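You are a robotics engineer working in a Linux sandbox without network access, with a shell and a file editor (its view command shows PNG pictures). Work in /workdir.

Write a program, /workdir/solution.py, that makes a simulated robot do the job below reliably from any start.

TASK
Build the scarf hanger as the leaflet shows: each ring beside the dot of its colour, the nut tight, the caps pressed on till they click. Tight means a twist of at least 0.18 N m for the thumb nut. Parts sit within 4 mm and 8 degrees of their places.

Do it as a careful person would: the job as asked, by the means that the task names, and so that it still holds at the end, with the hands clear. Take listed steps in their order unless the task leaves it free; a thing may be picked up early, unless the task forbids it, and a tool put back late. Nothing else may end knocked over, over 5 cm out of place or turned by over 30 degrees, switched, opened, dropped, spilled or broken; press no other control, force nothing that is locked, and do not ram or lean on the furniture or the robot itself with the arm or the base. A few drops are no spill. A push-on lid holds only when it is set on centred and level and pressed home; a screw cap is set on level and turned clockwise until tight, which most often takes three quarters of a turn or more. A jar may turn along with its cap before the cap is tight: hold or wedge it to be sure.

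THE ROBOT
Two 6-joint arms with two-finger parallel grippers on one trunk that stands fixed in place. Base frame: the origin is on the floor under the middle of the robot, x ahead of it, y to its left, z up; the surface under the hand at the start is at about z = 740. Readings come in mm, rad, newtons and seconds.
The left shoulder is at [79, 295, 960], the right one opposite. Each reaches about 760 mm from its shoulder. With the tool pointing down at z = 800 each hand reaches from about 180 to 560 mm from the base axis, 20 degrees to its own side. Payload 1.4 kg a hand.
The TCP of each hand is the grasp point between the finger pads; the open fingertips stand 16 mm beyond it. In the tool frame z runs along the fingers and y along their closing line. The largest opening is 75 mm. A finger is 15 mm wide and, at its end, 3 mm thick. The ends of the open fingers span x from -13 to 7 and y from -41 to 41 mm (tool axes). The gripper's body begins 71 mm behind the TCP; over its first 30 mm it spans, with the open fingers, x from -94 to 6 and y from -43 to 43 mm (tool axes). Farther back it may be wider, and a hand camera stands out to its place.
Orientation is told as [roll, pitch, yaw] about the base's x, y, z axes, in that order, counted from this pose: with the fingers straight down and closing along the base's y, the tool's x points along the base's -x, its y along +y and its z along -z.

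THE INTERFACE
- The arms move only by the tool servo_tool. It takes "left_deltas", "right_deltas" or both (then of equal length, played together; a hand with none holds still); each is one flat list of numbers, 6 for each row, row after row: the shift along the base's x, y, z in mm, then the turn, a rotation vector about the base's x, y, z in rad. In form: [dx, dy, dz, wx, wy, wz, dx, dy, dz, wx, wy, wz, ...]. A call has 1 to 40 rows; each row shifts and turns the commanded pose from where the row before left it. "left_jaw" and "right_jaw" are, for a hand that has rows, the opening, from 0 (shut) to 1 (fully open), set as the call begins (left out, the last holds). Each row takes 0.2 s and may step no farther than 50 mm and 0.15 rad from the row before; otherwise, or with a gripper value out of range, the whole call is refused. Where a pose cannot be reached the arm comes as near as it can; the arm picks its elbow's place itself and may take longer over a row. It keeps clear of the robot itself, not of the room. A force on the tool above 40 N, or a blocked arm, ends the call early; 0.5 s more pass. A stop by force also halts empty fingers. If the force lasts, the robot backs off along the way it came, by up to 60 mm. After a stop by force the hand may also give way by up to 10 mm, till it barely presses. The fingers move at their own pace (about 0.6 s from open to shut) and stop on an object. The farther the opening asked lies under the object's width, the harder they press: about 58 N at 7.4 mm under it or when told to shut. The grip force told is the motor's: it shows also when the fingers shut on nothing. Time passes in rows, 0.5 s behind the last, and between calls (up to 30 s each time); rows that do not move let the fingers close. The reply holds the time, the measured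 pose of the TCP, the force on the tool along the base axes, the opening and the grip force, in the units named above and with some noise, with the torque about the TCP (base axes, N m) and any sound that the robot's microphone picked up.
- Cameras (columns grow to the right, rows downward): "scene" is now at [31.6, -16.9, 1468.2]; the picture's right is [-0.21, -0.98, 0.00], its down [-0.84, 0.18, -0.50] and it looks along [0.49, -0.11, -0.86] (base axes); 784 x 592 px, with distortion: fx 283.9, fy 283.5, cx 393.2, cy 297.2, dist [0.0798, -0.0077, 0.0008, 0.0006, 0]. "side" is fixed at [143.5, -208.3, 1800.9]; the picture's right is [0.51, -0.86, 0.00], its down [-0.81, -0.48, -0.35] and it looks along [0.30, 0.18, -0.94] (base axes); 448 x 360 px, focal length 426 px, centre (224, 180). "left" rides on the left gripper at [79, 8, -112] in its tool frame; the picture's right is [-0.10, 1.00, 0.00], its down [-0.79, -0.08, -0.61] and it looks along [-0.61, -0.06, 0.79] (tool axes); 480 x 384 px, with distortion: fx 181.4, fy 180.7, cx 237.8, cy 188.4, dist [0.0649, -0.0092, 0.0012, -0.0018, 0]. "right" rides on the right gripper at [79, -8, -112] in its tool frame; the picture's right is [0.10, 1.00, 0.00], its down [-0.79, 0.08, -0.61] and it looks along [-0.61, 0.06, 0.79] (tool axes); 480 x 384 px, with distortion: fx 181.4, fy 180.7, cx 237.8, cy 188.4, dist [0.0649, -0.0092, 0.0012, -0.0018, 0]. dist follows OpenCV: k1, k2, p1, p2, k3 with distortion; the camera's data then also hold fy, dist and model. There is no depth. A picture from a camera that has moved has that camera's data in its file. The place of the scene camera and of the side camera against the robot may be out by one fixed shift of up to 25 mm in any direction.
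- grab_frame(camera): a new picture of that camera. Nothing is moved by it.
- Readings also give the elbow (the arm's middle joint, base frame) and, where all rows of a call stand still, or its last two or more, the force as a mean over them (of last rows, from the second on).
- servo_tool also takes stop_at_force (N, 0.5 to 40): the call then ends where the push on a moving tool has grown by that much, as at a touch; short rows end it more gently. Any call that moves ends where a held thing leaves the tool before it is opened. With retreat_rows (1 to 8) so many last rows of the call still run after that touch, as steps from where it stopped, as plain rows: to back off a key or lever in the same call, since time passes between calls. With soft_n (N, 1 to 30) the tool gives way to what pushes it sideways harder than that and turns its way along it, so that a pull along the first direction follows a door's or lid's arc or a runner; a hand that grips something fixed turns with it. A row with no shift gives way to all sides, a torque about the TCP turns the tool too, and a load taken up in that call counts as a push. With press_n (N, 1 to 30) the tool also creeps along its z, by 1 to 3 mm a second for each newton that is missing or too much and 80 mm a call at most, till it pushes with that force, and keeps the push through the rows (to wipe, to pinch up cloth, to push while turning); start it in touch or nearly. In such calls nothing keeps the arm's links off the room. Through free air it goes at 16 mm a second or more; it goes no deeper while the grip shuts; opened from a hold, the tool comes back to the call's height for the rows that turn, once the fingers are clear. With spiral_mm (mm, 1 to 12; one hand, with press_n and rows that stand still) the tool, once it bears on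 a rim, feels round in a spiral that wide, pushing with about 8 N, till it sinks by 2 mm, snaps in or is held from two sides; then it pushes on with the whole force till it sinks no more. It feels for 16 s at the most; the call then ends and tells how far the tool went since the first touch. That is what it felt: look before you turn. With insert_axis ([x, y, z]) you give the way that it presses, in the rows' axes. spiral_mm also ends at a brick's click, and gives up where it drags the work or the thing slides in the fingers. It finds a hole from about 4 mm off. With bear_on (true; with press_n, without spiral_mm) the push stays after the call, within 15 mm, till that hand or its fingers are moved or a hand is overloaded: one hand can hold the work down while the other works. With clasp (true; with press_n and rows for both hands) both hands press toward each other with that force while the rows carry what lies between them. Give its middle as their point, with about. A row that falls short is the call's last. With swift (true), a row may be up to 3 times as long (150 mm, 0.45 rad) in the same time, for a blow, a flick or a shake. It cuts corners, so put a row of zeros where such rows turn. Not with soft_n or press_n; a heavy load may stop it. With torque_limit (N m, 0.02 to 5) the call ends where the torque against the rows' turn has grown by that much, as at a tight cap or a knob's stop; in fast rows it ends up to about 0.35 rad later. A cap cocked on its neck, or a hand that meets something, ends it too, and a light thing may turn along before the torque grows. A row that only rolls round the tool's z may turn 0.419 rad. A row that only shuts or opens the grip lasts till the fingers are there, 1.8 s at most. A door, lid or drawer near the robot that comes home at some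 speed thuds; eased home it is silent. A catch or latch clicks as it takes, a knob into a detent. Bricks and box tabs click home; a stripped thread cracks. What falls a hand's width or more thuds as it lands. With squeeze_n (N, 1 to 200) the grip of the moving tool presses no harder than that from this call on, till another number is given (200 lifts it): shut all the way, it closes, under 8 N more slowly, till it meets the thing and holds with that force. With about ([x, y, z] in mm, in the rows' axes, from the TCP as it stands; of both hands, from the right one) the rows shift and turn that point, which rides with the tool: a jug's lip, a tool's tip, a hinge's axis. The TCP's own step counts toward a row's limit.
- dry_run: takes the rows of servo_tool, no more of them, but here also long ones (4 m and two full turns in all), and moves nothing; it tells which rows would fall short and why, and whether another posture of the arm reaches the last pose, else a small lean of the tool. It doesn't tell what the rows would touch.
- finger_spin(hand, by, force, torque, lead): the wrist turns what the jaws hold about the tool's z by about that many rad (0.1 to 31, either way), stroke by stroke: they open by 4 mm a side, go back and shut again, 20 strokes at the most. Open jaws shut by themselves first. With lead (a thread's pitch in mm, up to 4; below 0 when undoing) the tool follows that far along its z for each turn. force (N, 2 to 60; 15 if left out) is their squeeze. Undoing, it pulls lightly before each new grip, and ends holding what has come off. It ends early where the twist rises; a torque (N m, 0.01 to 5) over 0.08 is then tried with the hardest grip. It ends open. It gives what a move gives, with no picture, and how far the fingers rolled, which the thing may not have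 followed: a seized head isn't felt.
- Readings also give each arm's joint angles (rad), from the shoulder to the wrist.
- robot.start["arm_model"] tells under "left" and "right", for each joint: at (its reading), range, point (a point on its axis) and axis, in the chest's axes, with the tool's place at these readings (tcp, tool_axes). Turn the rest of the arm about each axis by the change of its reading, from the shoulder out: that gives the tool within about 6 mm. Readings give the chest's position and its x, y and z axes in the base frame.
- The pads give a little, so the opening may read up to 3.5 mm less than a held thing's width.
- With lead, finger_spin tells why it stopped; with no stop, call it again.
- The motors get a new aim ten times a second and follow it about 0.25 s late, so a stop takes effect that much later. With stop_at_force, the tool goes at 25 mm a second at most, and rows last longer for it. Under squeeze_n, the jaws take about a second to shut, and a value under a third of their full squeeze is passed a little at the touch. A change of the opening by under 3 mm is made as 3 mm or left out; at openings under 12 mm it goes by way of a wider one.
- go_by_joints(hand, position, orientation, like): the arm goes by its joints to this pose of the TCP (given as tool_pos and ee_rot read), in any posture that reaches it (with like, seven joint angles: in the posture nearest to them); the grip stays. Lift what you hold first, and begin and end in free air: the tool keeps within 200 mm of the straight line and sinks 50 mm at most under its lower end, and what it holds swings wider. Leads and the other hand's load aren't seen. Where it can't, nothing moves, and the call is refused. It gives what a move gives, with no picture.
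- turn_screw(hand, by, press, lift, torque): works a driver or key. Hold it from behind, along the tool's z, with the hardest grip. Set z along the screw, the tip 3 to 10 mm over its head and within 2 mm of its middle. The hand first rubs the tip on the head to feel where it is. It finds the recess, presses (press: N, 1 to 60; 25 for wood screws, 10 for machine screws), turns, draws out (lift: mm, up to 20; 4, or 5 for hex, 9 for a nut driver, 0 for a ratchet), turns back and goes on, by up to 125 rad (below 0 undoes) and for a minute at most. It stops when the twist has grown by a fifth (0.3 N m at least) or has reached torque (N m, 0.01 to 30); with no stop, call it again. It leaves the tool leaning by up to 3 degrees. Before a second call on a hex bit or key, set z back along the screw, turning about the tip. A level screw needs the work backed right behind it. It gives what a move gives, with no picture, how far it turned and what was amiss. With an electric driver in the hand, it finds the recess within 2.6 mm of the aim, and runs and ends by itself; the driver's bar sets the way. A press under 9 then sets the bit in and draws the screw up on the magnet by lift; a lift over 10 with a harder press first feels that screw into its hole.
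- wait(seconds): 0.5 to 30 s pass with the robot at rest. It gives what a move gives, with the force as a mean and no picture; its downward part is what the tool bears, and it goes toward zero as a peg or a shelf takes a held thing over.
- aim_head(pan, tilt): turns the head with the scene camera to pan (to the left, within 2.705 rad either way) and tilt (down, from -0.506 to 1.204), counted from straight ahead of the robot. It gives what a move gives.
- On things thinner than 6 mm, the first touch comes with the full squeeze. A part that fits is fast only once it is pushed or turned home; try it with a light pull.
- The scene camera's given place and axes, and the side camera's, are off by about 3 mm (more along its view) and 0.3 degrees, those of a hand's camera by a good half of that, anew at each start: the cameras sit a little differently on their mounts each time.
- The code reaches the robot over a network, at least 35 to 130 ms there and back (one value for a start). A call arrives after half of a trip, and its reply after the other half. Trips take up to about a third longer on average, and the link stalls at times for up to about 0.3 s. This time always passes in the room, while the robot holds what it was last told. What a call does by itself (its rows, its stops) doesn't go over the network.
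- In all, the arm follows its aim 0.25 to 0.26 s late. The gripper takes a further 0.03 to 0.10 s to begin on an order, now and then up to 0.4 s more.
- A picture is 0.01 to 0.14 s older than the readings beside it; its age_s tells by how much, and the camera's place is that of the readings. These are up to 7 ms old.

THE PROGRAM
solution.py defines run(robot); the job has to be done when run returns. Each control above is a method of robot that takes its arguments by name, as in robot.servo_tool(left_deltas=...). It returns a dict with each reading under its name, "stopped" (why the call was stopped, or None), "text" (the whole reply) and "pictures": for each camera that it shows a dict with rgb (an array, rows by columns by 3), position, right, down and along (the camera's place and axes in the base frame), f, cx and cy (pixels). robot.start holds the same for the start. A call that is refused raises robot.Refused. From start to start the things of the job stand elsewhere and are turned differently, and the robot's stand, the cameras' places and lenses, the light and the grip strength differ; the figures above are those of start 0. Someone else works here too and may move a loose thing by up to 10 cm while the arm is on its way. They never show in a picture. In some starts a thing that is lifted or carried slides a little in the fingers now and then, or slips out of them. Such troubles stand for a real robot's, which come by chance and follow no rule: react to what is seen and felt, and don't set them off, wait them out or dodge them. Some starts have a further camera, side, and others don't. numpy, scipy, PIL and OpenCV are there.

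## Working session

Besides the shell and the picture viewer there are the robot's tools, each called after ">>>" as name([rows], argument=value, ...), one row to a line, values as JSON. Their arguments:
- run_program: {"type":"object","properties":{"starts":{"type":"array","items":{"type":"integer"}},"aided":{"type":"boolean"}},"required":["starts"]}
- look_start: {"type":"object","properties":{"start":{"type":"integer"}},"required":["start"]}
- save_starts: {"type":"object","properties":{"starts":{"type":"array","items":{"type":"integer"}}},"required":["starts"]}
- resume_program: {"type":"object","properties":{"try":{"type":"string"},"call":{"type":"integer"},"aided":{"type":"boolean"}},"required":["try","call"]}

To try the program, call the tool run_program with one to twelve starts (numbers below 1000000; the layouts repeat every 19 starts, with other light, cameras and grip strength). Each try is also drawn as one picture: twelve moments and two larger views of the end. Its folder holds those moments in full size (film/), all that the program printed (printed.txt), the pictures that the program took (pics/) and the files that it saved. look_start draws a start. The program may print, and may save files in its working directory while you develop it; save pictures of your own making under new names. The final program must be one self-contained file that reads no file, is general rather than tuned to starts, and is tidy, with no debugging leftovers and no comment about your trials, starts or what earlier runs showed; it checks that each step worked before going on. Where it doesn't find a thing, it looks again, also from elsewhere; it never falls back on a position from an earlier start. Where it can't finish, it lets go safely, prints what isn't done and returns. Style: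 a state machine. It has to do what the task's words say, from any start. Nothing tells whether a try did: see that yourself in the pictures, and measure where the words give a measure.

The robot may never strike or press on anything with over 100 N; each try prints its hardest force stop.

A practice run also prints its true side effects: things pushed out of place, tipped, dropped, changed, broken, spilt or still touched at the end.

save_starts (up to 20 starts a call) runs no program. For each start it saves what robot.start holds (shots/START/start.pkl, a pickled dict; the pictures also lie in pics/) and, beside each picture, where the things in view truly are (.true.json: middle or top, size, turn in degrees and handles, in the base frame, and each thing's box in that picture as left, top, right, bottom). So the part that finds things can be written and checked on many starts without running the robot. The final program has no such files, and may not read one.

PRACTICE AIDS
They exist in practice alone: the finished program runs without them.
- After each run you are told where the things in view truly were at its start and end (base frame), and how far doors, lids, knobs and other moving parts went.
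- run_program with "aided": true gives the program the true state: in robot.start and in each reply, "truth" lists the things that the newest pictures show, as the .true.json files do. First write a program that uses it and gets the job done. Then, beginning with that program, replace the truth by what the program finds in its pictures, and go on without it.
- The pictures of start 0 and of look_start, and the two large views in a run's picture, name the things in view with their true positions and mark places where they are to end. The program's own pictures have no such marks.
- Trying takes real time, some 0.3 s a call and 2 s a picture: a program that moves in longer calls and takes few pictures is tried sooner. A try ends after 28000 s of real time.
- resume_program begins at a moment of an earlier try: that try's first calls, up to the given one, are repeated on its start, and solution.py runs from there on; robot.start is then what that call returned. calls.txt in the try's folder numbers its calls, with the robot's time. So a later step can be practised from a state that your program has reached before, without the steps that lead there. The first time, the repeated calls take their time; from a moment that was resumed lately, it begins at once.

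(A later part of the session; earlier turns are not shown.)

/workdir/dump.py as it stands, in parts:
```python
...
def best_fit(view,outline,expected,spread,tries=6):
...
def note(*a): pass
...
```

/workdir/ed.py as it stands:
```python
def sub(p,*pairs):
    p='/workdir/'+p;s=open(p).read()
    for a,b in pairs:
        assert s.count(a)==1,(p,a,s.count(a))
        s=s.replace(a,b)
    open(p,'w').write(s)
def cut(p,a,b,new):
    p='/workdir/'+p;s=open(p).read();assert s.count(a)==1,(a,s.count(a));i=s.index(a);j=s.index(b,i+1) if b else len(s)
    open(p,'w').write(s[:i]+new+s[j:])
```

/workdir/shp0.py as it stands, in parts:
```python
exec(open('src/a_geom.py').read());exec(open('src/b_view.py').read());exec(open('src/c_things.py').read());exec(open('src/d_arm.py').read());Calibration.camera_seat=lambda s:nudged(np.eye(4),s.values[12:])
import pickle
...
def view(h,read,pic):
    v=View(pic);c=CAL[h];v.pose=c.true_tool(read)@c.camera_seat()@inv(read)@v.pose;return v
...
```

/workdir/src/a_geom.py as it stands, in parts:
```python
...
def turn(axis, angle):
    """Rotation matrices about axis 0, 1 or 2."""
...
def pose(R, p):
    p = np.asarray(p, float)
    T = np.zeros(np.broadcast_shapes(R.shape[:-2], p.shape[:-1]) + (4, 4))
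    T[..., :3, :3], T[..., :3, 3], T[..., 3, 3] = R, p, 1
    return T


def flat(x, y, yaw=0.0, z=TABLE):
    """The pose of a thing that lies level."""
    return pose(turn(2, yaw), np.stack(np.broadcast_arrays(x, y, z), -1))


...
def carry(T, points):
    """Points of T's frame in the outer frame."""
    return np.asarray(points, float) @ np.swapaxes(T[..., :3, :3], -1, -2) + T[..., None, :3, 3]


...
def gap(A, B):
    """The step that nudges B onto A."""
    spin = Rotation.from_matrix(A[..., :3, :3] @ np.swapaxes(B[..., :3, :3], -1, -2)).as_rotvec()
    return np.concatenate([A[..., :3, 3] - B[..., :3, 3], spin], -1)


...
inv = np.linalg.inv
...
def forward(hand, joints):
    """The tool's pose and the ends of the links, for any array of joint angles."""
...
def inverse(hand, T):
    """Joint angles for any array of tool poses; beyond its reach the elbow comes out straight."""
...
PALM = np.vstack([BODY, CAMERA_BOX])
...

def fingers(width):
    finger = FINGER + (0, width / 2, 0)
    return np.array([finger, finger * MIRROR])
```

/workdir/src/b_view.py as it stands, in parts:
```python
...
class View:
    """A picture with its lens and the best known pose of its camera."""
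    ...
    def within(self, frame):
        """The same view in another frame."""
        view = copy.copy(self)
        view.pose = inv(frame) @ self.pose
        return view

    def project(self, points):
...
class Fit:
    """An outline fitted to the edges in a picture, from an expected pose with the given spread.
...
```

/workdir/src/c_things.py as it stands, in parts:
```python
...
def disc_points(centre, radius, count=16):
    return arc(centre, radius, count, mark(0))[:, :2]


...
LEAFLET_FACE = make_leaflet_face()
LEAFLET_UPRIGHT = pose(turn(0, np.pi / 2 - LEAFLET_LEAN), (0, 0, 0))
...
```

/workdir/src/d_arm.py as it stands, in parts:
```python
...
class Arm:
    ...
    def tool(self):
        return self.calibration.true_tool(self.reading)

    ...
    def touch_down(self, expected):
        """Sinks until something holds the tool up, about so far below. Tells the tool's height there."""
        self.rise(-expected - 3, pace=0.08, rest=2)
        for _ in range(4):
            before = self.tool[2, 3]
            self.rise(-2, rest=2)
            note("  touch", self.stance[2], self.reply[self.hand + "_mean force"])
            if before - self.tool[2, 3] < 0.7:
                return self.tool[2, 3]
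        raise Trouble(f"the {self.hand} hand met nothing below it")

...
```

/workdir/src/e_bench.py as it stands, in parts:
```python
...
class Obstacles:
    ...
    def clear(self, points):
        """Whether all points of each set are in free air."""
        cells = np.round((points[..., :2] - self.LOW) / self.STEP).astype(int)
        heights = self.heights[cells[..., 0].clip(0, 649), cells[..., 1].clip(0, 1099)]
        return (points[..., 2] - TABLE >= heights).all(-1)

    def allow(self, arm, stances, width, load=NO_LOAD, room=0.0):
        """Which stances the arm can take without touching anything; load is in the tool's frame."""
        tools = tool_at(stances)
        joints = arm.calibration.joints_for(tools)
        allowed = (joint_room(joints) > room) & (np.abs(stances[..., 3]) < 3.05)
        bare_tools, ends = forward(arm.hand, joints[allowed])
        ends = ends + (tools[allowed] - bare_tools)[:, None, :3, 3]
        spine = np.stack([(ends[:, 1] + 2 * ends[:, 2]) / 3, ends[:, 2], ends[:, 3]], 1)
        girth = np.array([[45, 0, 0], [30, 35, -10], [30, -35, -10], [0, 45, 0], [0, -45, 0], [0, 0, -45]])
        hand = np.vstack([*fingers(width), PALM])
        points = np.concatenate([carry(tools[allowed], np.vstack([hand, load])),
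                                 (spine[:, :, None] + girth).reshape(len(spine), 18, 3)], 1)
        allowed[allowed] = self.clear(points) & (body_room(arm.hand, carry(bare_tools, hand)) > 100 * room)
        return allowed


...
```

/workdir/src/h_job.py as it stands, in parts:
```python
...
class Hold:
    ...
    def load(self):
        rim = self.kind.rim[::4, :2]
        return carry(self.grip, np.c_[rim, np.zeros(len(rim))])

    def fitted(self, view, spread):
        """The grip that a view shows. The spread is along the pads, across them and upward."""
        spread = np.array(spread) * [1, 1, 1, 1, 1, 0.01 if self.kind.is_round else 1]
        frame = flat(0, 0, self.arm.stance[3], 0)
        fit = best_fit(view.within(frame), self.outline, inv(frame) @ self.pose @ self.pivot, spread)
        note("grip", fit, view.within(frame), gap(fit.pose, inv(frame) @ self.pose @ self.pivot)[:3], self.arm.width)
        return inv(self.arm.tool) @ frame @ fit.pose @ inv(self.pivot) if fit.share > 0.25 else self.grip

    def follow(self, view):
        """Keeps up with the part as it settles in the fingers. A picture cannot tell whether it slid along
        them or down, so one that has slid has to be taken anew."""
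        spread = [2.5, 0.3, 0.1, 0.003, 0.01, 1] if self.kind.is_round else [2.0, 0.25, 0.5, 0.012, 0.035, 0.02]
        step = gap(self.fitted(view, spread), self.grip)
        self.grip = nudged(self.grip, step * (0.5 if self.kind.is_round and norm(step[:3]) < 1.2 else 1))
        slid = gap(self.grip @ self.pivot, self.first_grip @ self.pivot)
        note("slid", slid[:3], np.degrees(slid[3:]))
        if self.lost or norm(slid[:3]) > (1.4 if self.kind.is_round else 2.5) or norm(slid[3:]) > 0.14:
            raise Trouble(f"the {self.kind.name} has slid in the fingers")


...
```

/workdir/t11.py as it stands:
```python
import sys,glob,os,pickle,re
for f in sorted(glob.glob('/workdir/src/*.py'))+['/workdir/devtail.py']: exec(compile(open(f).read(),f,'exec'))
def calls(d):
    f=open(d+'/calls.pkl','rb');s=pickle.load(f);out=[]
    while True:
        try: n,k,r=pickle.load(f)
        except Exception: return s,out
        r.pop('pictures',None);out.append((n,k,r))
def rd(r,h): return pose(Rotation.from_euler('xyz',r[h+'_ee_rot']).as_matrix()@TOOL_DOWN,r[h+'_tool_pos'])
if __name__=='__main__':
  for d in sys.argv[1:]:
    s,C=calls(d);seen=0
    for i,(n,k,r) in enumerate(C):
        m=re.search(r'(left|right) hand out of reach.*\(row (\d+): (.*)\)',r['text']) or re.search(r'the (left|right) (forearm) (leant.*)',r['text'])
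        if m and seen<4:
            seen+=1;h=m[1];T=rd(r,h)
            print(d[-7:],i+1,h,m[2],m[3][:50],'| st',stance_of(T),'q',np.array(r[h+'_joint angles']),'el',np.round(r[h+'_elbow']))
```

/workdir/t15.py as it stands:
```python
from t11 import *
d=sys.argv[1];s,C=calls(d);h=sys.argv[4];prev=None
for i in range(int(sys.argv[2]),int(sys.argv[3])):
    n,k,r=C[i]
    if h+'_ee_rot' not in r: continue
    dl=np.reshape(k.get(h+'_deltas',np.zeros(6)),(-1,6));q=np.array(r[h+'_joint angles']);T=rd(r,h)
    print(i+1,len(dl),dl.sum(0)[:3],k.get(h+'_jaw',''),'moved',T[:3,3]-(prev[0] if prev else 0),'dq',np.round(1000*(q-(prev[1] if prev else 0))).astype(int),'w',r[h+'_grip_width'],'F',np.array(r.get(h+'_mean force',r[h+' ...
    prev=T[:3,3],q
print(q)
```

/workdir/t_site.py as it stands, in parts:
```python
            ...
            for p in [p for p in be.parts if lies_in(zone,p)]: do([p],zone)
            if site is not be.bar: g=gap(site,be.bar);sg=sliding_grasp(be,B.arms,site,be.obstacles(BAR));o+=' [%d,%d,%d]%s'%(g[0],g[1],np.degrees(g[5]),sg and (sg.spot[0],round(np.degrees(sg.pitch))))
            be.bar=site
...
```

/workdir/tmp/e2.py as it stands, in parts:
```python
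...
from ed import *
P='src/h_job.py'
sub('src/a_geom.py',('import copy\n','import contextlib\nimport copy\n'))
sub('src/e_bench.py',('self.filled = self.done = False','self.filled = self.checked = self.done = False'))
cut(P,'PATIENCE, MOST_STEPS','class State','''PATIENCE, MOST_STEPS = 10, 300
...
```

```bash
cd /workdir; cat > /tmp/e1.py <<'E'
import sys;sys.path.insert(0,'/workdir')
from ed import *
cut('src/h_job.py','        fit = best_fit(view.within(frame), self.outline','    def follow(','''        problem = view.within(frame), self.outline, inv(frame) @ self.pose @ self.pivot, spread
        unmoved, moved = Fit(*problem, (1.5, 1.5, 1.5)), best_fit(*problem)
        fit = moved if moved.score > unmoved.score + 3 else unmoved
        note("grip", fit, problem[0], gap(fit.pose, problem[2])[:3], self.arm.width)
        return inv(self.arm.tool) @ frame @ fit.pose @ inv(self.pivot) if fit.share > 0.25 else self.grip

''')
E
python3 /tmp/e1.py; sed -n 636,660p runs/026_start31/printed.txt | cut -c1-140; grep -n -B3 -A3 "leant" runs/026_start34/printed.txt | cut -c1-200 | head -20; python3 t11.py runs/026_start34; sed -n 240,254p runs/026_start31/printed.txt | cut -c1-140; python3 t15.py runs/026_start31 236 252 left | cut -c1-150
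```

```text
HOP thumb nut left [ 0.    0.    1.57 28.  ] 0.00 [571.95 170.27] [371.6   -7.77] False 2.14
== 604 PICK 705s real 701
pick thumb nut n75/0.72 p[571.53 168.95 741.84] r[-0.   -0.03 -0.  ] sw-0.08 [-0.42 -1.31  1.84]
shut [ 0.37 -1.08] 4.79 -0.99 25.20
grip n47/0.78 p[ 173.79 -571.53  739.17] r[  0.08  -0.   -89.81] sw-0.04 [ 1.6  -0.15  0.16] 25.20
== 618 LAY 729s real 714
== 625 SURVEY 742s real 725
survey n176/0.65 p[ 453.06 -107.07  741.22] r[-0.26  0.01 89.83] sw-0.10 ['th', 'pi', 'or', 'gr', 'bl', 'pu', 'ca', 'ca', 'ca', 'ca', 'ca']
== 627 PLAN 750s real 730
HOP thumb nut right [ 0.    0.    1.99 28.  ] 0.00 [378.38  -4.76] [ 434.81 -107.01] True 1.00
== 627 PICK 750s real 730
pick thumb nut n21/0.20 p[379.71  -8.03 739.93] r[-0.02 -0.05  0.  ] sw0.01 [ 1.33 -3.27 -0.07]
Trying to take a part: the thumb nut is not where it was.
== 629 RECOVER 759s real 736
== 629 SURVEY 759s real 736
survey n168/0.62 p[ 452.62 -106.88  741.99] r[-0.29  0.06 89.8 ] sw-0.10 ['th', 'pi', 'or', 'gr', 'bl', 'pu', 'ca', 'ca', 'ca', 'ca', 'ca']
== 631 PLAN 768s real 742
HOP thumb nut right [ 0.    0.   -0.73 28.  ] 0.00 [409.18  45.23] [ 434.37 -106.82] True 1.00
== 631 PICK 768s real 742
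pick thumb nut n81/0.78 p[406.64  46.36 743.27] r[-0.02 -0.05  0.  ] sw-0.05 [-2.54  1.13  3.27]
shut [-2.29 -2.53] 2.59 1.20 25.20
grip n54/0.89 p[272.77 303.13 741.38] r[-0.05 -0.04 41.99] sw-0.05 [0.52 0.14 0.17] 25.20
== 646 MOUNT 792s real 756
grip n54/0.89 p[413.23 168.52 780.74] r[-0.22 -0.17 41.99] sw-0.10 [ 0.04 -0.03  0.04] 25.20
slid [-0.02 -0.02 -0.02] [-0.01 -0.28  0.  ]
34-HOP purple ring right [  0.   -69.4   -3.14   6.  ] 0.00 [ 484.71 -213.26] [ 473.1  -265.83] False 1.12
35-== 60 PICK 146s real 120
36-pick purple ring n76/0.70 p[ 485.82 -213.75  738.87] r[ -0.02   0.1  175.73] sw-0.15 [ 1.11 -0.49 -1.13]
37:  TEXT 65 the right forearm leant on something, up to 4 N
38-shut [-1.6  -2.82] 1.79 -0.64 6.20
39-grip n66/0.75 p[ 500.59 -106.98  739.39] r[   0.13   -0.06 -175.03] sw-0.09 [-0.25  0.24  0.03] 6.20
40-== 71 LAY 167s real 135
start34 65 right forearm leant on something, up to 4 N | st [ 496.86 -163.16    5.92   -0.12   -0.02] q [0.28 1.17 0.   0.89 1.12 1.59 0.4 ] el [ 313. -229. 1063.]
slid [ 0.58 -0.5   2.29] [2.53 4.86 0.61]
sight [ 0.12  1.24 27.66] [-2.48  0.31 -0.6 ]
grip n59/0.77 p[ 198.18 -300.68  767.95] r[ 0.07  2.64 47.09] sw0.11 [-0.01 -0.05 -0.01] 8.90
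slid [ 0.59 -0.55  2.3 ] [2.57 4.81 0.54]
sight [ 0.14  0.11 28.18] [-2.64  0.09 -0.45]
grip n62/0.79 p[ 197.44 -300.52  766.  ] r[-0.34  2.46 47.03] sw0.18 [ 0.14 -0.01 -0.15] 8.90
slid [ 0.45 -0.56  2.46] [2.59 4.39 0.58]
Trying to put the part on its pin: the hook has slid in the fingers.
== 236 RECOVER 292s real 305
== 237 LAY 294s real 306
Trying to set the part down on the table: the left hand met nothing below it.
== 243 RECOVER 307s real 318
== 244 LAY 309s real 320
== 252 SURVEY 321s real 329
survey n177/0.61 p[ 453.84 -106.17  741.89] r[-0.35  0.05 89.73] sw-0.12 ['ho', 'cl', 'th', 'pi', 'or', 'gr', 'bl', 'pu', 'ca', 'ca', 'ca', 
237 3 [-0.1  0.1 17.8]  moved [ 351.9 -106.8  805.4] dq [ 859 1033    0  977 1115 1564 1588] w 8.9 F [ 2.4 -3.4 -0.3]
238 27 [170.8 401.5 -25.4]  moved [169.7 400.5 -22.5] dq [ -878    53     0   -14   -49   -44 -1436] w 8.9 F [ 1.66  0.72 -0.27]
239 9 [  0.2   0.  -20.9]  moved [  1.6  -0.7 -16.8] dq [  2  24   0  21 -52   0  -2] w 8.9 F [-0.47 -0.04  0.18]
240 3 [ 0.  0. -2.]  moved [-0.6 -0.3 -2.9] dq [ 0  5  0  0 -2  0  0] w 8.9 F [-2.29 -0.12  0.13]
241 3 [ 0.  0. -2.]  moved [ 1.2  0.  -1.1] dq [ 0  2  0  2 -7  0  0] w 8.9 F [-1.7   0.06  0.9 ]
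242 3 [ 0.  0. -2.]  moved [ 0.5  0.6 -1. ] dq [ 0  0  0  2 -7  0  0] w 8.9 F [ 0.17 -0.16  0.84]
243 3 [ 0.  0. -2.]  moved [ 0.1 -0.2 -0.7] dq [ 0  2  0  3 -3  0  0] w 8.9 F [-0.23 -0.08  2.21]
244 6 [-0.5  0.  49.4]  moved [-2.7  0.  39.6] dq [  0 -46   0 -73 136   0   0] w 8.9 F [ 0.3 -0.4 -1.2]
245 6 [  0.3   0.  -20.5]  moved [  0.5  -0.2 -15.4] dq [  1  14   0  37 -58   4   4] w 8.9 F [1.6  0.39 0.01]
246 10 [  0.2   0.  -22.5]  moved [  1.8  -0.3 -19.8] dq [  0  27   0  26 -61   0   0] w 8.9 F [-0.56  0.05  0.53]
247 3 [ 0.  0. -2.]  moved [ 0.3  0.  -2.3] dq [ 0  3  0  2 -5  0  0] w 8.9 F [-0.77 -0.09  0.58]
248 3 [ 0.  0. -2.]  moved [-0.9  0.  -1.5] dq [ 0  0  0  7 -5  0  0] w 8.9 F [1.61 0.07 0.26]
249 3 [ 0.  0. -2.]  moved [ 0.2  0.  -0.4] dq [ 0  2  0  0 -2 -2  0] w 8.9 F [-1.31  0.19  1.28]
250 2 [0.  0.  3.8]  moved [-0.2  0.   0.2] dq [ 0 -2  0  0  0  0  0] w 8.9 F [-1.1  0.2  0. ]
251 3 [0. 0. 0.] 0.3053333333333333 moved [ 0.5 -0.5  0.1] dq [ 0  4  0 -7  4 -4 -4] w 22.9 F [-0.51  0.08 -0.11]
252 5 [-0.3  0.  32. ]  moved [-2.8 -0.1 28.8] dq [  0 -42   0 -32  85   0   0] w 22.9 F [-0.5  0.5  0.3]
[-0.02  1.08  0.    0.95  1.09  1.52  0.15]
```

```bash
cd /workdir; sed -n 60,68p runs/026_start34/calls.txt | cut -c1-150; cat > solution.py <<'E'
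import cv2,numpy as np
def run(robot):
    print(robot.start['text'][:1500])
    for t in robot.start.get('truth',[]):
        if t['name']=='leaflet': print(t)
    robot.aim_head(pan=-0.25,tilt=0.8)
    for c in ('scene','right','left','side'):
        try: r=robot.grab_frame(camera=c)
        except Exception as e: print(e);continue
        cv2.imwrite('v_%s.png'%c,np.asarray(r['pictures'][c]['rgb'])[...,::-1])
    for t in r.get('truth',[]):
        if t['name']=='leaflet': print(t)
E
cat tmp/site.txt | tail -10
```

```text
60 145.7 s grab_frame
61 154.1 s servo_tool
62 154.2 s grab_frame
63 156.1 s servo_tool
64 157.3 s servo_tool
65 158.8 s servo_tool
66 160.4 s servo_tool
67 161.7 s servo_tool
68 163.0 s servo_tool
0 [-20,-35,2](np.float64(-117.0), 0) hL24 cL32R0 tL40R0(0.3 r 3.8 40) pR0 oR16L0 gR0 bR0 pR0 cL0 cL0 cL0 cL0R0 cL0R0 18s
1 -gR0 -pR0 [-70,-70,2](np.float64(-117.0), 0) hL8 cL32L0 tL0(0.3 l 3.8 40) pR0 oR0 gR0 bR0 pR0 cL0 cL0 cL0 cL0 cL16 17s
2 -tL0 [20,-35,0](np.float64(117.0), 0) hL0R0 cL40L0 tL0(0.3 l 3.9 40) pR0 oR8 gR8 bR0L0 pR0L0 cL0 cL0 cL0 cL0 cL0 19s
3 [-20,0,-11](np.float64(117.0), 0) hL0 cL24 tL16(0.3 r 3.7 40) pR0R16 oR32R16 gR16 bR24L16 pR32L8 cL0R0 cL0R0 cL0R0 cL0 cL0 32s
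4 hL16 cL32L0 tL0(0.3 l 3.9 40) [40,0,0](np.float64(-117.0), 0) pR8 oR0 gR8 bR0R8 pR0 cL0 cL0 cL0 cL0 cL0 20s
5 [10,-35,-19](np.float64(117.0), 0) hL24R0R0 cL24 tL24(0.3 r 3.8 40) pR8 oR32R0 gR0 bR0 pR0 cL0 cL0 cL24 cL0R0 cL0R0 16s
6 -gR0 [-40,-70,0](np.float64(117.0), 0) hL0R32R8 cL0R24 tL24R16(1.6 r 1.7 40) pR32R0 o!R16!R24R47R0 gR0 bR0 pR24R0 cL0 cL0R0 cL0R0 cL0R0 cL32R0 43s
7 [20,0,7](np.float64(-117.0), 0) hL16 cL24 tL0(0.3 l 3.8 40) pR0R0 oR8R0 gR0 bR0 pR0R0 cL0 cL0 cL0 cL0 cL0 14s
8 -cL32 [-20,0,-2](np.float64(117.0), 0) hL0R8 cL0 tL0(0.3 l 3.8 40) pR0 oR16R8 gR0L8 bR0L8 pR0L8 cL0R0 cL16 cL0 cL0 cL0 27s
9 -gR0 -cL0 [-50,0,1](np.float64(-117.0), 0) hL0L24 cL32R0 tL0(0.3 r 3.8 40) pR8 oR24R0 gR0 bR0 pR0 cL0 cL0 cL0 cL16 cL8R8 20s
```

>>> resume_program(try="026_start34", call=65, aided=true)

```text
start 34: the program ran to its end; ended at 161 s after 5 calls; force stops 0; side effects: scarf hanger leaflet is still touched; picture: runs/028_start34/film.png
truly, at the start (base frame, mm): hanger bar middle [352.0, 31.0, 755.0], turned 92.0 degrees; hanger ring middle [470.0, -335.0, 746.0], turned -84.0 degrees; hanger ring middle [581.0, -372.0, 746.0], turned -43.0 degrees; hanger ring middle [354.0, -267.0, 746.0], turned -131.0 degrees; hanger ring middle [427.0, -429.0, 746.0], turned -65.0 degrees; hanger ring middle [490.0, -197.0, 746.0], turned 175.0 degrees; hanger hook middle [580.0, 346.0, 746.0], turned 19.0 degrees; clamp disc middle [672.0, 301.0, 744.0], turned 20.0 degrees; thumb nut middle [522.0, 202.0, 746.0], turned -70.0 degrees; ring cap middle [427.0, 205.0, 747.0], turned 121.0 degrees; ring cap middle [380.0, 282.0, 747.0], turned -56.0 degrees; ring cap middle [426.0, 254.0, 747.0], turned 137.0 degrees; ring cap middle [369.0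, 339.0, 747.0], turned 28.0 degrees; ring cap middle [472.0, 311.0, 747.0], turned -179.0 degrees; lip balm middle [290.0, -625.0, 772.0], turned -90.0 degrees; rolled undercap middle [210.0, -625.0, 775.0], turned -90.0 degrees
truly, at the end (base frame, mm): hanger bar middle [352.0, 31.0, 755.0], turned 92.0 degrees; hanger ring middle [470.0, -335.0, 746.0], turned -84.0 degrees; hanger ring middle [581.0, -372.0, 746.0], turned -43.0 degrees; hanger ring middle [354.0, -267.0, 746.0], turned -131.0 degrees; hanger ring middle [427.0, -429.0, 746.0], turned -65.0 degrees; hanger ring middle [490.0, -197.0, 746.0], turned 175.0 degrees; hanger hook middle [580.0, 346.0, 746.0], turned 19.0 degrees; clamp disc middle [672.0, 301.0, 744.0], turned 20.0 degrees; thumb nut middle [522.0, 202.0, 746.0], turned -70.0 degrees; ring cap middle [451.0, 224.0, 747.0], turned 120.0 degrees; ring cap middle [380.0, 282.0, 747.0], turned -56.0 degrees; ring cap middle [426.0, 254.0, 747.0], turned 137.0 degrees; ring cap middle [369.0, 339.0, 747.0], turned 28.0 degrees; ring cap middle [472.0, 311.0, 747.0], turned -179.0 degrees; red tape gun middle [224.0, 584.0, 769.0], turned 10.0 degrees; leaflet middle [645.0, 15.0, 890.0], turned -90.0 degrees
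time: 158.8
left_tool_pos: [220.5, 505.1, 975.5]
left_ee_rot: [-0.005, 0.017, 0.634]
left_ft_force: [-0.4, -0.9, 0.1]
left_torque: [0.01, 0.01, -0.01]
left_grip_width: 29.6
left_grip_force: 0.2
left_joint angles: [-0.867, 0.133, 0.0, 1.703, 1.321, 1.571, -0.234]
left_elbow: [96.0, 342.0, 1221.9]
right_tool_pos: [497.8, -162.7, 762.0]
right_ee_rot: [-0.035, 0.023, -0.122]
right_ft_force: [-1.5, 0.3, 1.5]
right_torque: [0.03, -0.02, 0.01]
right_grip_width: 24.2
right_grip_force: 0.0
right_joint angles: [0.276, 1.169, 0.0, 0.89, 1.117, 1.593, 0.396]
right_elbow: [313.0, -229.0, 1062.9]
right joints allow a turn about the tool's z of: [1.571, -2.443]
the right forearm leant on something, up to 4 N
chest position: [-0.1, 0.0, 960.0]
chest axes: [[1.0, 0.0, 0.0001], [0.0, 1.0, 0.0], [-0.0001, 0.0, 1.0]]
head pan, tilt: [-0.002, 0.949]
{'name': 'leaflet', 'centre': [645.0, 15.0, 890.0], 'size': [420.0, 115.0, 296.0], 'yaw': -89.0, 'tilt': 2, 'foot_top_z': [740.0, 1039.0]}
{'name': 'leaflet', 'centre': [645.0, 15.0, 890.0], 'size': [420.0, 115.0, 296.0], 'yaw': -90.0, 'tilt': 2, 'foot_top_z': [740.0, 1039.0]}
```

```bash
cd /workdir; ls runs/028_start34; python3 - <<'E'
import cv2,numpy as np,os
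d='/workdir/runs/028_start34/'
a=cv2.imread(d+'v_scene.png')[130:400,250:560];b=cv2.imread(d+'v_left.png')
ims=[cv2.resize(a,(690,600),interpolation=cv2.INTER_CUBIC)]
if os.path.exists(d+'v_side.png'): ims.append(cv2.resize(cv2.imread(d+'v_side.png'),(750,600),interpolation=cv2.INTER_CUBIC))
cv2.imwrite('/workdir/tmp/a.png',np.hstack(ims))
E
grep -h "^bench" runs/026_start34/printed.txt; tail -9 tmp/site.txt
```

```text
calls.txt
film
film.png
pics
printed.txt
solution.py
v_left.png
v_right.png
v_scene.png
v_side.png
bench [348.65  44.37] 91.98 [ 297.65 -453.63] [692.65 480.37] [580.55  29.55] ['pink', 'orange', 'green', 'blue', 'purple']
7 [20,0,7](np.float64(-117.0), 0) hL16 cL24 tL0(0.3 l 3.8 40) pR0R0 oR8R0 gR0 bR0 pR0R0 cL0 cL0 cL0 cL0 cL0 14s
8 -cL32 [-20,0,-2](np.float64(117.0), 0) hL0R8 cL0 tL0(0.3 l 3.8 40) pR0 oR16R8 gR0L8 bR0L8 pR0L8 cL0R0 cL16 cL0 cL0 cL0 27s
9 -gR0 -cL0 [-50,0,1](np.float64(-117.0), 0) hL0L24 cL32R0 tL0(0.3 r 3.8 40) pR8 oR24R0 gR0 bR0 pR0 cL0 cL0 cL0 cL16 cL8R8 20s
10 [-30,0,-9](np.float64(-117.0), 0) hL0L8 cL0 tL40L0(0.3 r 3.8 40) -gR0 [30,-70,0](np.float64(-117.0), 0) pR0 oR32R16 gR0L16 bR0 pR0 cL0 cL0 cL0 cL0 cL0R0 14s
11 hL24R24R8 cL24 tL16R0(0.3 r 3.8 40) pR0 oR32L0 gR0 bR0 pR8 cL0 cL0 cL0R0 cL0R0 cL0R0 13s
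12 [-20,0,21](np.float64(-117.0), 0) hL0R0 cL40R0 tL24(0.3 r 3.8 40) pR24R0 oR32R8 gR8 bR8 pR0L8 cL0R0 cL0R0 cL0R0 cL16 cL0 34s
13 -gR0 [0,-70,4](np.float64(-117.0), 0) hL0R24R0 cL32 tL24(0.3 r 3.8 40) pR32R0 oR32L0 gR0 bR0 pR0 cL0 cL0 cL0 cL24 cL0R16 20s
14 -cL0 [-30,0,0](np.float64(-117.0), 0) hL0L16 cL0 tL0(0.3 r 3.8 40) pR0 oR16R0 gR0 bR0 pR0 cL0 cL0 cL0 cL0 cL24 19s
15 -pR0 -cL0 [70,-35,-1](np.float64(117.0), 0) hL0R0 cL47R0 tL0(0.3 l 3.8 40) pR0 oR8 gR0 bR0L0 pR0L0 cL0R0 cL16 cL0 cL0 cL0 30s
```

View /workdir/tmp/a.png

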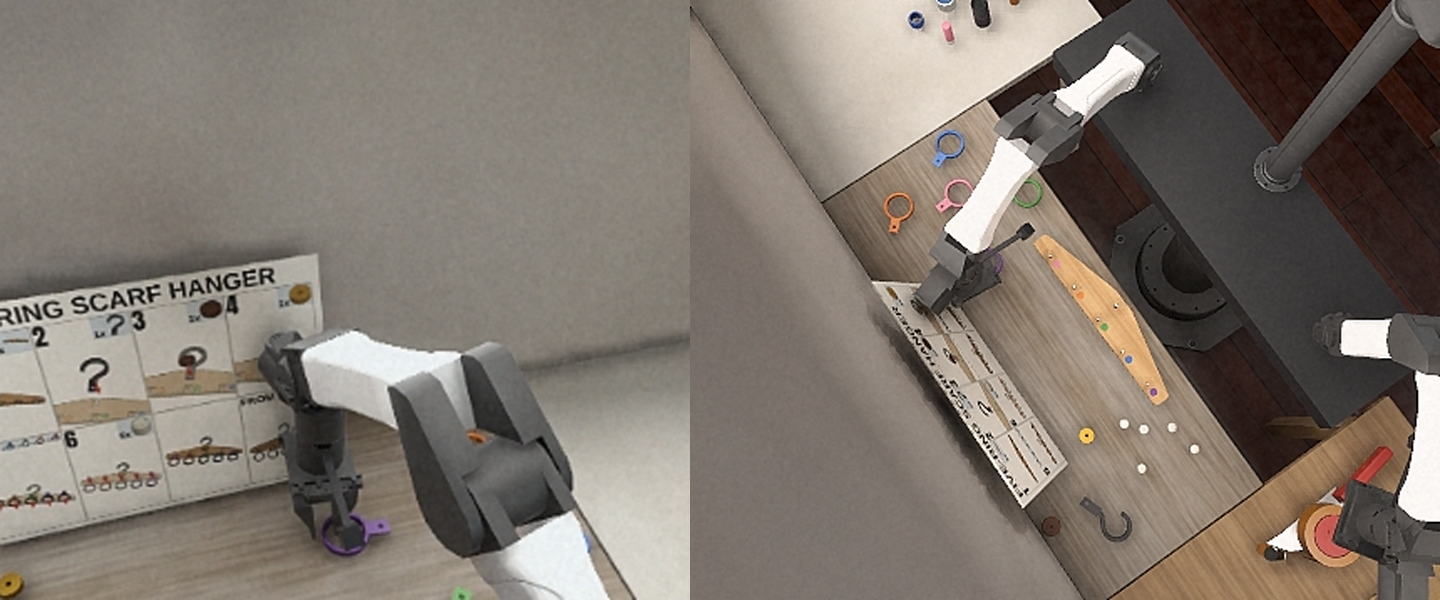

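```bash
cd /workdir; ls runs/028_start34/pics; cat > t26.py <<'E'
from t11 import *
import json
s,C=calls('runs/026_start34');T=rd(C[64][2],'right');q=inverse('right',T);e=forward('right',q)[1];print(e)
R4=turn(2,q[0])@turn(1,q[1]+q[2]+q[3]);ims=[]
f=open('runs/026_start34/calls.pkl','rb');st=pickle.load(f)
for cam,crop,k in (('side',(100,100,220,220),6),('scene',(330,240,450,360),6)):
    j=json.load(open(sorted(glob.glob('runs/028_start34/pics/*%s.json'%cam))[-1]));im=cv2.imread('runs/028_start34/v_%s.png'%cam)
    if 'f' not in j: print(j)
    pic=dict(st['pictures'][cam]);pic.update({k_:j[k_] for k_ in ('position','right','down','along') if k_ in j});v=View(pic)
    im=cv2.resize(im[crop[1]:crop[3],crop[0]:crop[2]],None,fx=k,fy=k,interpolation=cv2.INTER_CUBIC)
    px=lambda P:np.round((v.project(P)-crop[:2]+.5)*k).astype(int).tolist()
    for p in px(carry(T,np.vstack([*fingers(24),PALM]))): cv2.circle(im,p,2,(0,255,0),-1)
    for p in px(e): cv2.circle(im,p,4,(0,0,255),-1)
    for r in (30,60,90):
        c=e[3]+(np.c_[np.full(24,r),disc_points((0,0),30,24)])@R4.T
        for p in px(c): cv2.circle(im,p,1,(0,255,255) if r==60 else (255,255,0),-1)
    L=flat(587.5,15,np.radians(-90))@LEAFLET_UPRIGHT
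    for p in px(carry(L,np.c_[LEAFLET_FACE[:,:2],np.zeros(len(LEAFLET_FACE))])): cv2.circle(im,p,3,(255,0,255),-1)
    ims.append(im)
cv2.imwrite('tmp/a.png',np.hstack(ims))
E
python3 t26.py
```

```text
085_scene.json
085_scene.png
086_right.json
086_right.png
087_left.json
087_left.png
088_side.json
088_side.png
[[  79.25 -294.56  960.  ]
 [ 312.92 -228.57 1063.61]
 [ 548.11 -162.14 1001.15]
 [ 545.7  -162.82  927.19]
 [ 545.7  -162.82  927.19]
 [ 497.7  -162.8   762.  ]]
```

View /workdir/tmp/a.png

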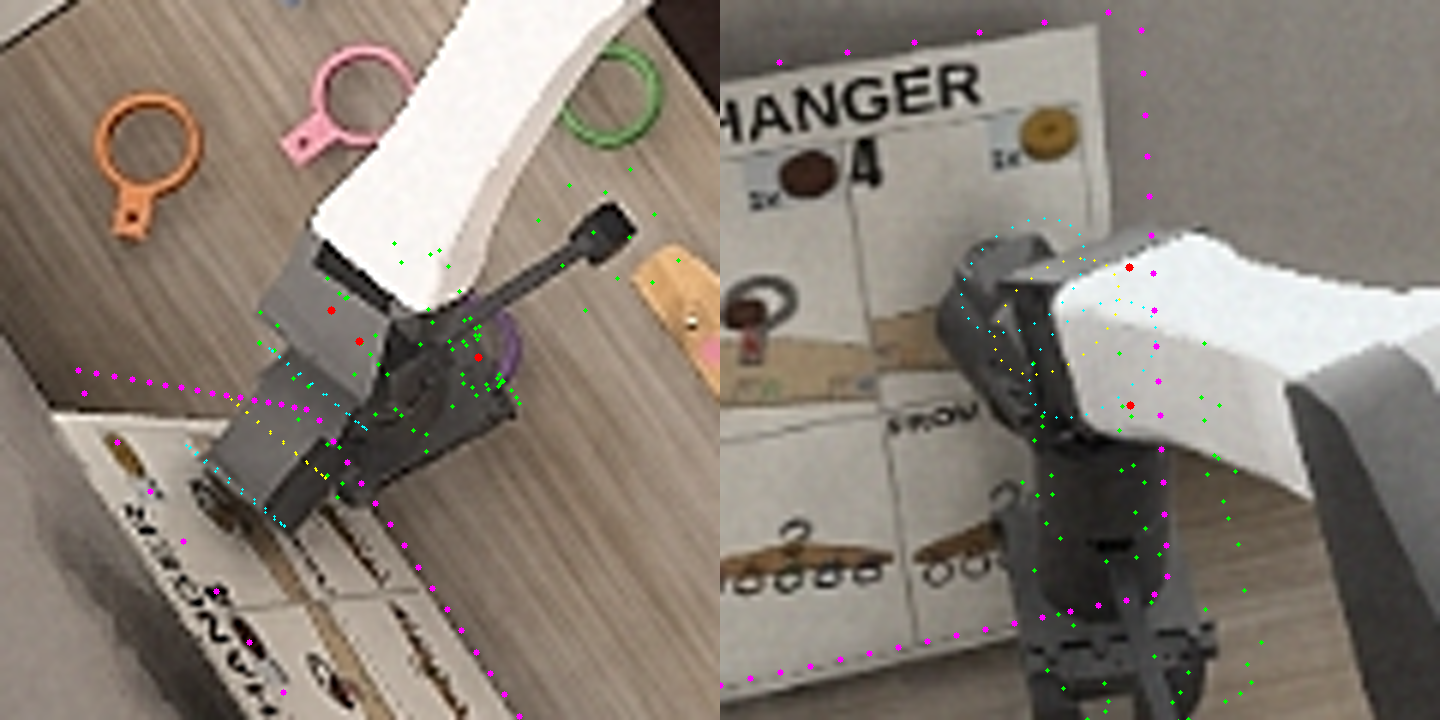

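```bash
cd /workdir; pkill -f t_site.py; cat > /tmp/e1.py <<'E'
import sys;sys.path.insert(0,'/workdir')
from ed import *
sub('src/a_geom.py',('''def fingers(width):''','''# The far end of the forearm, the wrist, and its motor that sticks out, from the middle of the wrist.
WRIST = np.array([(92, y, z) for y, z in ((-30, 0), (30, 0), (-20, -24), (20, -24), (0, 30))]
                 + [(x, y, z) for x, z in ((45, -30), (0, 0), (30, 74)) for y in (-40, 0, 40)])


def fingers(width):'''))
cut('src/e_bench.py','        bare_tools, ends = forward(','        allowed[allowed] = self.clear(','''        joints, hand = joints[allowed], np.vstack([*fingers(width), PALM])
        bare_tools, ends = forward(arm.hand, joints)
        ends = ends + (tools[allowed] - bare_tools)[:, None, :3, 3]
        wrists = pose(turn(2, joints[:, 0]) @ turn(1, joints[:, 1:4].sum(1)), ends[:, 3])
        forearms = (ends[:, 1:2] + 2 * ends[:, 2:3]) / 3 + [[0, -45, 0], [0, 45, 0], [0, 0, -45]]
        points = np.concatenate([carry(tools[allowed], np.vstack([hand, load])), carry(wrists, WRIST), forearms], 1)
''')
sub('src/d_arm.py',('''        for _ in range(4):
            before = self.tool[2, 3]''','''        for _ in range(7):
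            before = self.tool[2, 3]'''))
E
python3 /tmp/e1.py; sed -i 's/sg and (sg.spot\[0\],round(np.degrees(sg.pitch)))/sg and round(np.degrees(sg.pitch))/' t_site.py; python3 t_site.py 0 1 2 3 4 5 6 7 8 > tmp/site_a.txt 2>&1 & cd /workdir; python3 t_site.py 9 10 11 12 13 14 15 16 17 18 > tmp/site_b.txt 2>&1; wait; cat tmp/site_a.txt tmp/site_b.txt
```

```text
0 [-20,-35,2]0 hL24 cL32R0 tL40R0(0.3 r 3.8 40) pR0 oR24L0 gR0 bR0 pR0 cL0 cL0 cL0 cL0R0 cL0R0 19s
1 -gR0 -pR0 [-60,-70,1]0 hL8 cL32L0 tL0(0.3 r 3.8 40) pR0 oR0 gR0 bR0 pR0 cL0 cL0 cL0 cL0 cL16 17s
2 -tL0 -cL0 hL0R0 cL40L0 tL0(0.3 l 3.8 40) pR0 oR32L0 gL8 bR0L0 pR0L0 cL0 cL0 cL0 cL0 cL0 22s
3 [-20,0,-11]0 hL0 cL24 tL16(0.3 r 3.7 40) pR0R16 oR32R16 gR16 bR24L16 pR32L8 cL0R0 cL0R0 cL0R0 cL0 cL0 34s
4 hL24L0 cL32L0 tL0(0.3 l 3.9 40) [40,0,0]0 pR8 oR0 gR8 bR0R8 pR0 cL0 cL0 cL0 cL0 cL0 20s
5 [10,-35,-19]0 hL24R16R8 cL24 tL24(0.3 r 3.8 40) pR8 oR32R0 gR0 bR0 pR0 cL0 cL0 cL24 cL0R0 cL0R0 17s
6 -gR0 [-40,-70,0]0 hL0R32R8 cL0R24 tL24R16(1.6 r 1.7 40) pR32R0 o!R16!R24R47R0 gR0 bR0 pR24R0 cL0 cL0R0 cL0R0 cL0R0 cL32R0 46s
7 [20,0,7]0 hL24 cL24 tL24(0.3 l 3.8 40) pR0R0 oR24R0 gR0 bR0 pR0R0 cL0 cL0 cL0 cL0 cL0 16s
8 -cL32 [-20,0,-2]0 hL0R8 cL0 tL0(0.3 l 3.8 40) pR0R8 oR24R8 gR0L8 bR0L8 pR0L8 cL0R0 cL16 cL0 cL0 cL0 29s
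9 -gR0 -cL0 [-50,0,1]0 hL0L24 cL32R0 tL0(0.3 r 3.8 40) pR8 oR32L0 gR0 bR0 pR0 cL0 cL0 cL0 cL16 cL8R8 18s
10 [-30,0,-9]0 hL0L8 cL0 tL47L0(0.3 r 3.8 40) -gR0 [30,-70,0]0 pR0 oR32R16 gR0L16 bR0 pR0 cL0 cL0 cL0 cL0 cL0R0 13s
11 hL24R24R8 cL24 tL16R0(0.3 r 3.8 40) pR0 oR32L0 gR0 bR0 pR8 cL0 cL0 cL0R0 cL0R0 cL0R0 13s
12 [-10,0,21]0 hL0R0 cL40R0 tL24(0.3 r 3.8 40) pR24R8 oR32R8 gR16 bR16 pR0L16 cL0R0 cL0R0 cL0R0 cL0R0 cL0 41s
13 -gR0 [0,-70,4]0 hL0R24R0 cL32 tL24(0.3 r 3.8 40) pR32R0 oR32L0 gR0 bR0 pR8 cL0 cL0 cL0 cL24 cL0R16 20s
14 -cL0 [-30,0,0]0 hL0L16 cL0 tL0(0.3 r 3.8 40) pR0 oR16R0 gR0 bR0 pR0 cL0 cL0 cL0 cL0 cL24 19s
15 -pR8 -cL0 [80,-70,-1]0 hL0R0 cL47R0 tL0(0.3 r 3.8 40) pR0 oR8 gR8 bR0L8 pR0L8 cL0R0 cL0R0 cL0 cL0 cL0 37s
16 [-20,0,0]0 hL24 cL24 tL0(0.3 r 3.8 40) pR0 oR32L0 gR0 bR0 pR0 cL0 cL0 cL0 cL8R0 cL8R0 16s
17 -cL0 -tL24 -cL0 [60,-35,-4]0 hL8R0 cL0 tL0(0.3 r 3.8 40) pR8 oR24R8 gR0R8 bR8 pR0L8 cL0R0 cL0R0 cL16 cL0 cL24 40s
18 [-20,0,-26]8 hL0R0 cL40R0 tL0R0(0.3 r 3.8 40) pR40R8 oR32R8 gR8 bR8 pR0R16 cL0R0 cL0R0 cL0R0 cL0R0 cL16 42s
```

```bash
cd /workdir; ls; wc -l src/*.py; cat xa.py; cat build.py; cat devtail.py; cat sm.sh
```

```text
bak
build.py
col2.py
colours.py
dev.py
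devtail.py
ds.py
dump.py
ed.py
exp1.py
exp_base.py
exp_cal.py
fing.py
fit2.py
fit3.py
fit4.py
fitbar.py
kin.py
mont.py
montage.py
off.py
pics
rp.py
runs
shots
shp0.py
shp1.py
shp2.py
sm.sh
solution.py
src
start0
t1.py
t10.py
t11.py
t12.py
t13.py
t14.py
t15.py
t16.py
t17.py
t18.py
t19.py
t2.py
t20.py
t21.py
t22.py
t23.py
t24.py
t25.py
t26.py
t3.py
t4.py
t5.py
t6.py
t7.py
t7h.py
t8.py
t9.py
t_back.py
t_back2.py
t_cal.py
t_cal2.py
t_fric.py
t_layouts.py
t_search.py
t_site.py
t_survey.py
tmp
x1.py
x2.py
x3.py
x4.py
x5.py
x6.py
x7.py
xa.py
xd.py
  188 src/a_geom.py
  175 src/b_view.py
  247 src/c_things.py
  219 src/d_arm.py
  205 src/e_bench.py
   70 src/f_survey.py
  270 src/g_plan.py
  556 src/h_job.py
 1930 total
def run(robot):
    try: Builder(Recorder(robot)).run()
    except Exception: traceback.print_exc(file=__import__('sys').stdout)
    print('\n'*3)
import sys,glob
s=''.join(open(f).read() for f in sorted(glob.glob('/workdir/src/*.py')))
s+=open('/workdir/devtail.py').read()
for f in sys.argv[1:]: s+=open(f).read()
open('/workdir/solution.py','w').write(s);compile(s,'solution.py','exec')


# ======== DEV
import pickle, time, base64, zlib, traceback
np.set_printoptions(precision=2, suppress=True, linewidth=190)
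_N=[0];QUIET={'  touch','cand','  lag','bar','  stage'}
def checkpoint(b):
    if b.bench: save_state(b)
    print('==',getattr(b.robot,'n',0)+getattr(b.robot,'base',0),b.state.name,'%.0fs'%b.arms[0].reply['time'],'real %.0f'%(time.time()-_T0))
_T0=time.time()
def overlay(view, fits, tag, k=2):
    im=cv2.resize(np.clip(view.rgb[...,::-1]*110,0,255).astype(np.uint8),None,fx=k,fy=k,interpolation=cv2.INTER_CUBIC)
    im[cv2.resize(view.hidden,None,fx=k,fy=k,interpolation=cv2.INTER_NEAREST)>0,0]+=20
    for f in fits:
        P,_=silhouette(f._outline,f.pose,view.pose[:3,3])
        for u,a,s in zip(view.project(P),f.agree,f.seen):
            if s: cv2.circle(im,tuple(np.round((u+.5)*k-.5).astype(int).tolist()),0,(0,255,0) if a else (0,0,255),-1)
    _N[0]+=1;cv2.imwrite('o%03d_%s.jpg'%(_N[0],tag.replace(' ','_')),im,[1,92,cv2.IMWRITE_JPEG_SAMPLING_FACTOR,cv2.IMWRITE_JPEG_SAMPLING_FACTOR_444])
_fi=Fit.__init__
def _fi2(self,view,outline,*a,**k):
    self._outline=outline;_fi(self,view,outline,*a,**k)
Fit.__init__=_fi2
def fs(f): return 'n%d/%.2f p%s r%s sw%.2f'%(f.count,f.share,f.pose[:3,3],np.degrees(Rotation.from_matrix(f.pose[:3,:3]).as_euler('xyz')),f.swell)
def note(tag,*a):
    fits=[x for x in a if isinstance(x,Fit)];views=[x for x in a if isinstance(x,View)]
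    if tag not in QUIET: print(tag,*[fs(x) if isinstance(x,Fit) else ('%.2f'%x if isinstance(x,float) else x) for x in a if not isinstance(x,View)])
    if views and tag!='cand': overlay(views[0],fits,tag)

KINDS={k.name:k for k in [HOOK,DISC,NUT,CAP,BAR,*RINGS.values()]}
class _P(pickle.Pickler):
    def persistent_id(s,o):
        if isinstance(o,Kind): return o.name
        if isinstance(o,State): return '@s'+o.name
        if o is s.robot: return '@robot'
        if isinstance(o,type) and o.__module__==__name__: return '@c'+o.__name__
        if isinstance(o,type(note)) and o.__module__==__name__: return '@c'+o.__name__
    def reducer_override(s,o):
        if type(o).__module__==__name__ and not isinstance(o,type): return _new,(type(o),),o.__dict__
        return NotImplemented
def _new(c): return object.__new__(c)
class _U(pickle.Unpickler):
    def persistent_load(s,i): return s.robot if i=='@robot' else State[i[2:]] if i[:2]=='@s' else globals()[i[2:]] if i[:2]=='@c' else KINDS[i]
def save_state(b,name=None):
    n=getattr(b.robot,'n',0)+getattr(b.robot,'base',0)
    with open(name or 's%d.pkl'%n,'wb') as f:
        p=_P(f);p.robot=b.robot;fx=b.bench.fixed;b.bench.fixed=None;p.dump((n,{k:v for k,v in b.__dict__.items() if not callable(v)}));b.bench.fixed=fx

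def load_state(robot,name):
    u=_U(open(name,'rb'));u.robot=robot;n,d=u.load();robot.base=n;b=_new(Builder);b.__dict__.update(d)
    b.bench.fixed={m:b.bench.furniture(16+m) for m in (-8,0,8,34)};return b
def tr(a,name):
    return [(t['centre'],t.get('yaw')) for t in a.reply.get('truth',[]) if t['name']==name]
LIMIT=[1800,4200]
class Recorder:
    def __init__(s,robot):
        s.robot=robot;s.start=robot.start;s.Refused=robot.Refused;s.base=0;s.t0=time.time();s.f=open('calls.pkl','wb');pickle.dump(dict(robot.start),s.f);s.n=0
    def __getattr__(s,name):
        def call(**k):
            if s.n>LIMIT[0] or time.time()-s.t0>LIMIT[1]: print('WATCHDOG');raise SystemExit
            r=getattr(s.robot,name)(**k);s.n+=1;pickle.dump((name,k,dict(r)),s.f);s.f.flush()
            for l in r['text'].split('\n'):
                if not l.startswith(('time','left_','right_','left j','right j','chest','head pan','taken','truth')): print('  TEXT',s.n+s.base,l[:160])
            return r
        return call
class Replay:
    class Refused(Exception): pass
    def __init__(s,path,skip=0):
        s.f=open(path,'rb');s.start=pickle.load(s.f);s.n=0;s.base=0
        for _ in range(skip): pickle.load(s.f)
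    def __getattr__(s,name):
        def call(**k):
            n,kk,r=pickle.load(s.f);s.n+=1
            if n!=name: raise EOFError('diverged at %d %s %s'%(s.n,n,name))
            return r
        return call
#!/bin/bash
# summary of a run
for d in runs/$1_start*; do echo "#### $d $(grep '^==' $d/printed.txt | tail -1)"; grep -nE "^Trying|TEXT|Traceback|WATCHDOG|^Not done|is built|Error" $d/printed.txt | grep -vE "heard: snap|torque grew" | sed 's/approached as far as the arm can: //' | cut -c1-${3:-150} | awk '{k=$0; gsub(/[0-9]+/,"",k); c[k]++; if (c[k]<=2) print}' | head -${2:-10}; done
```

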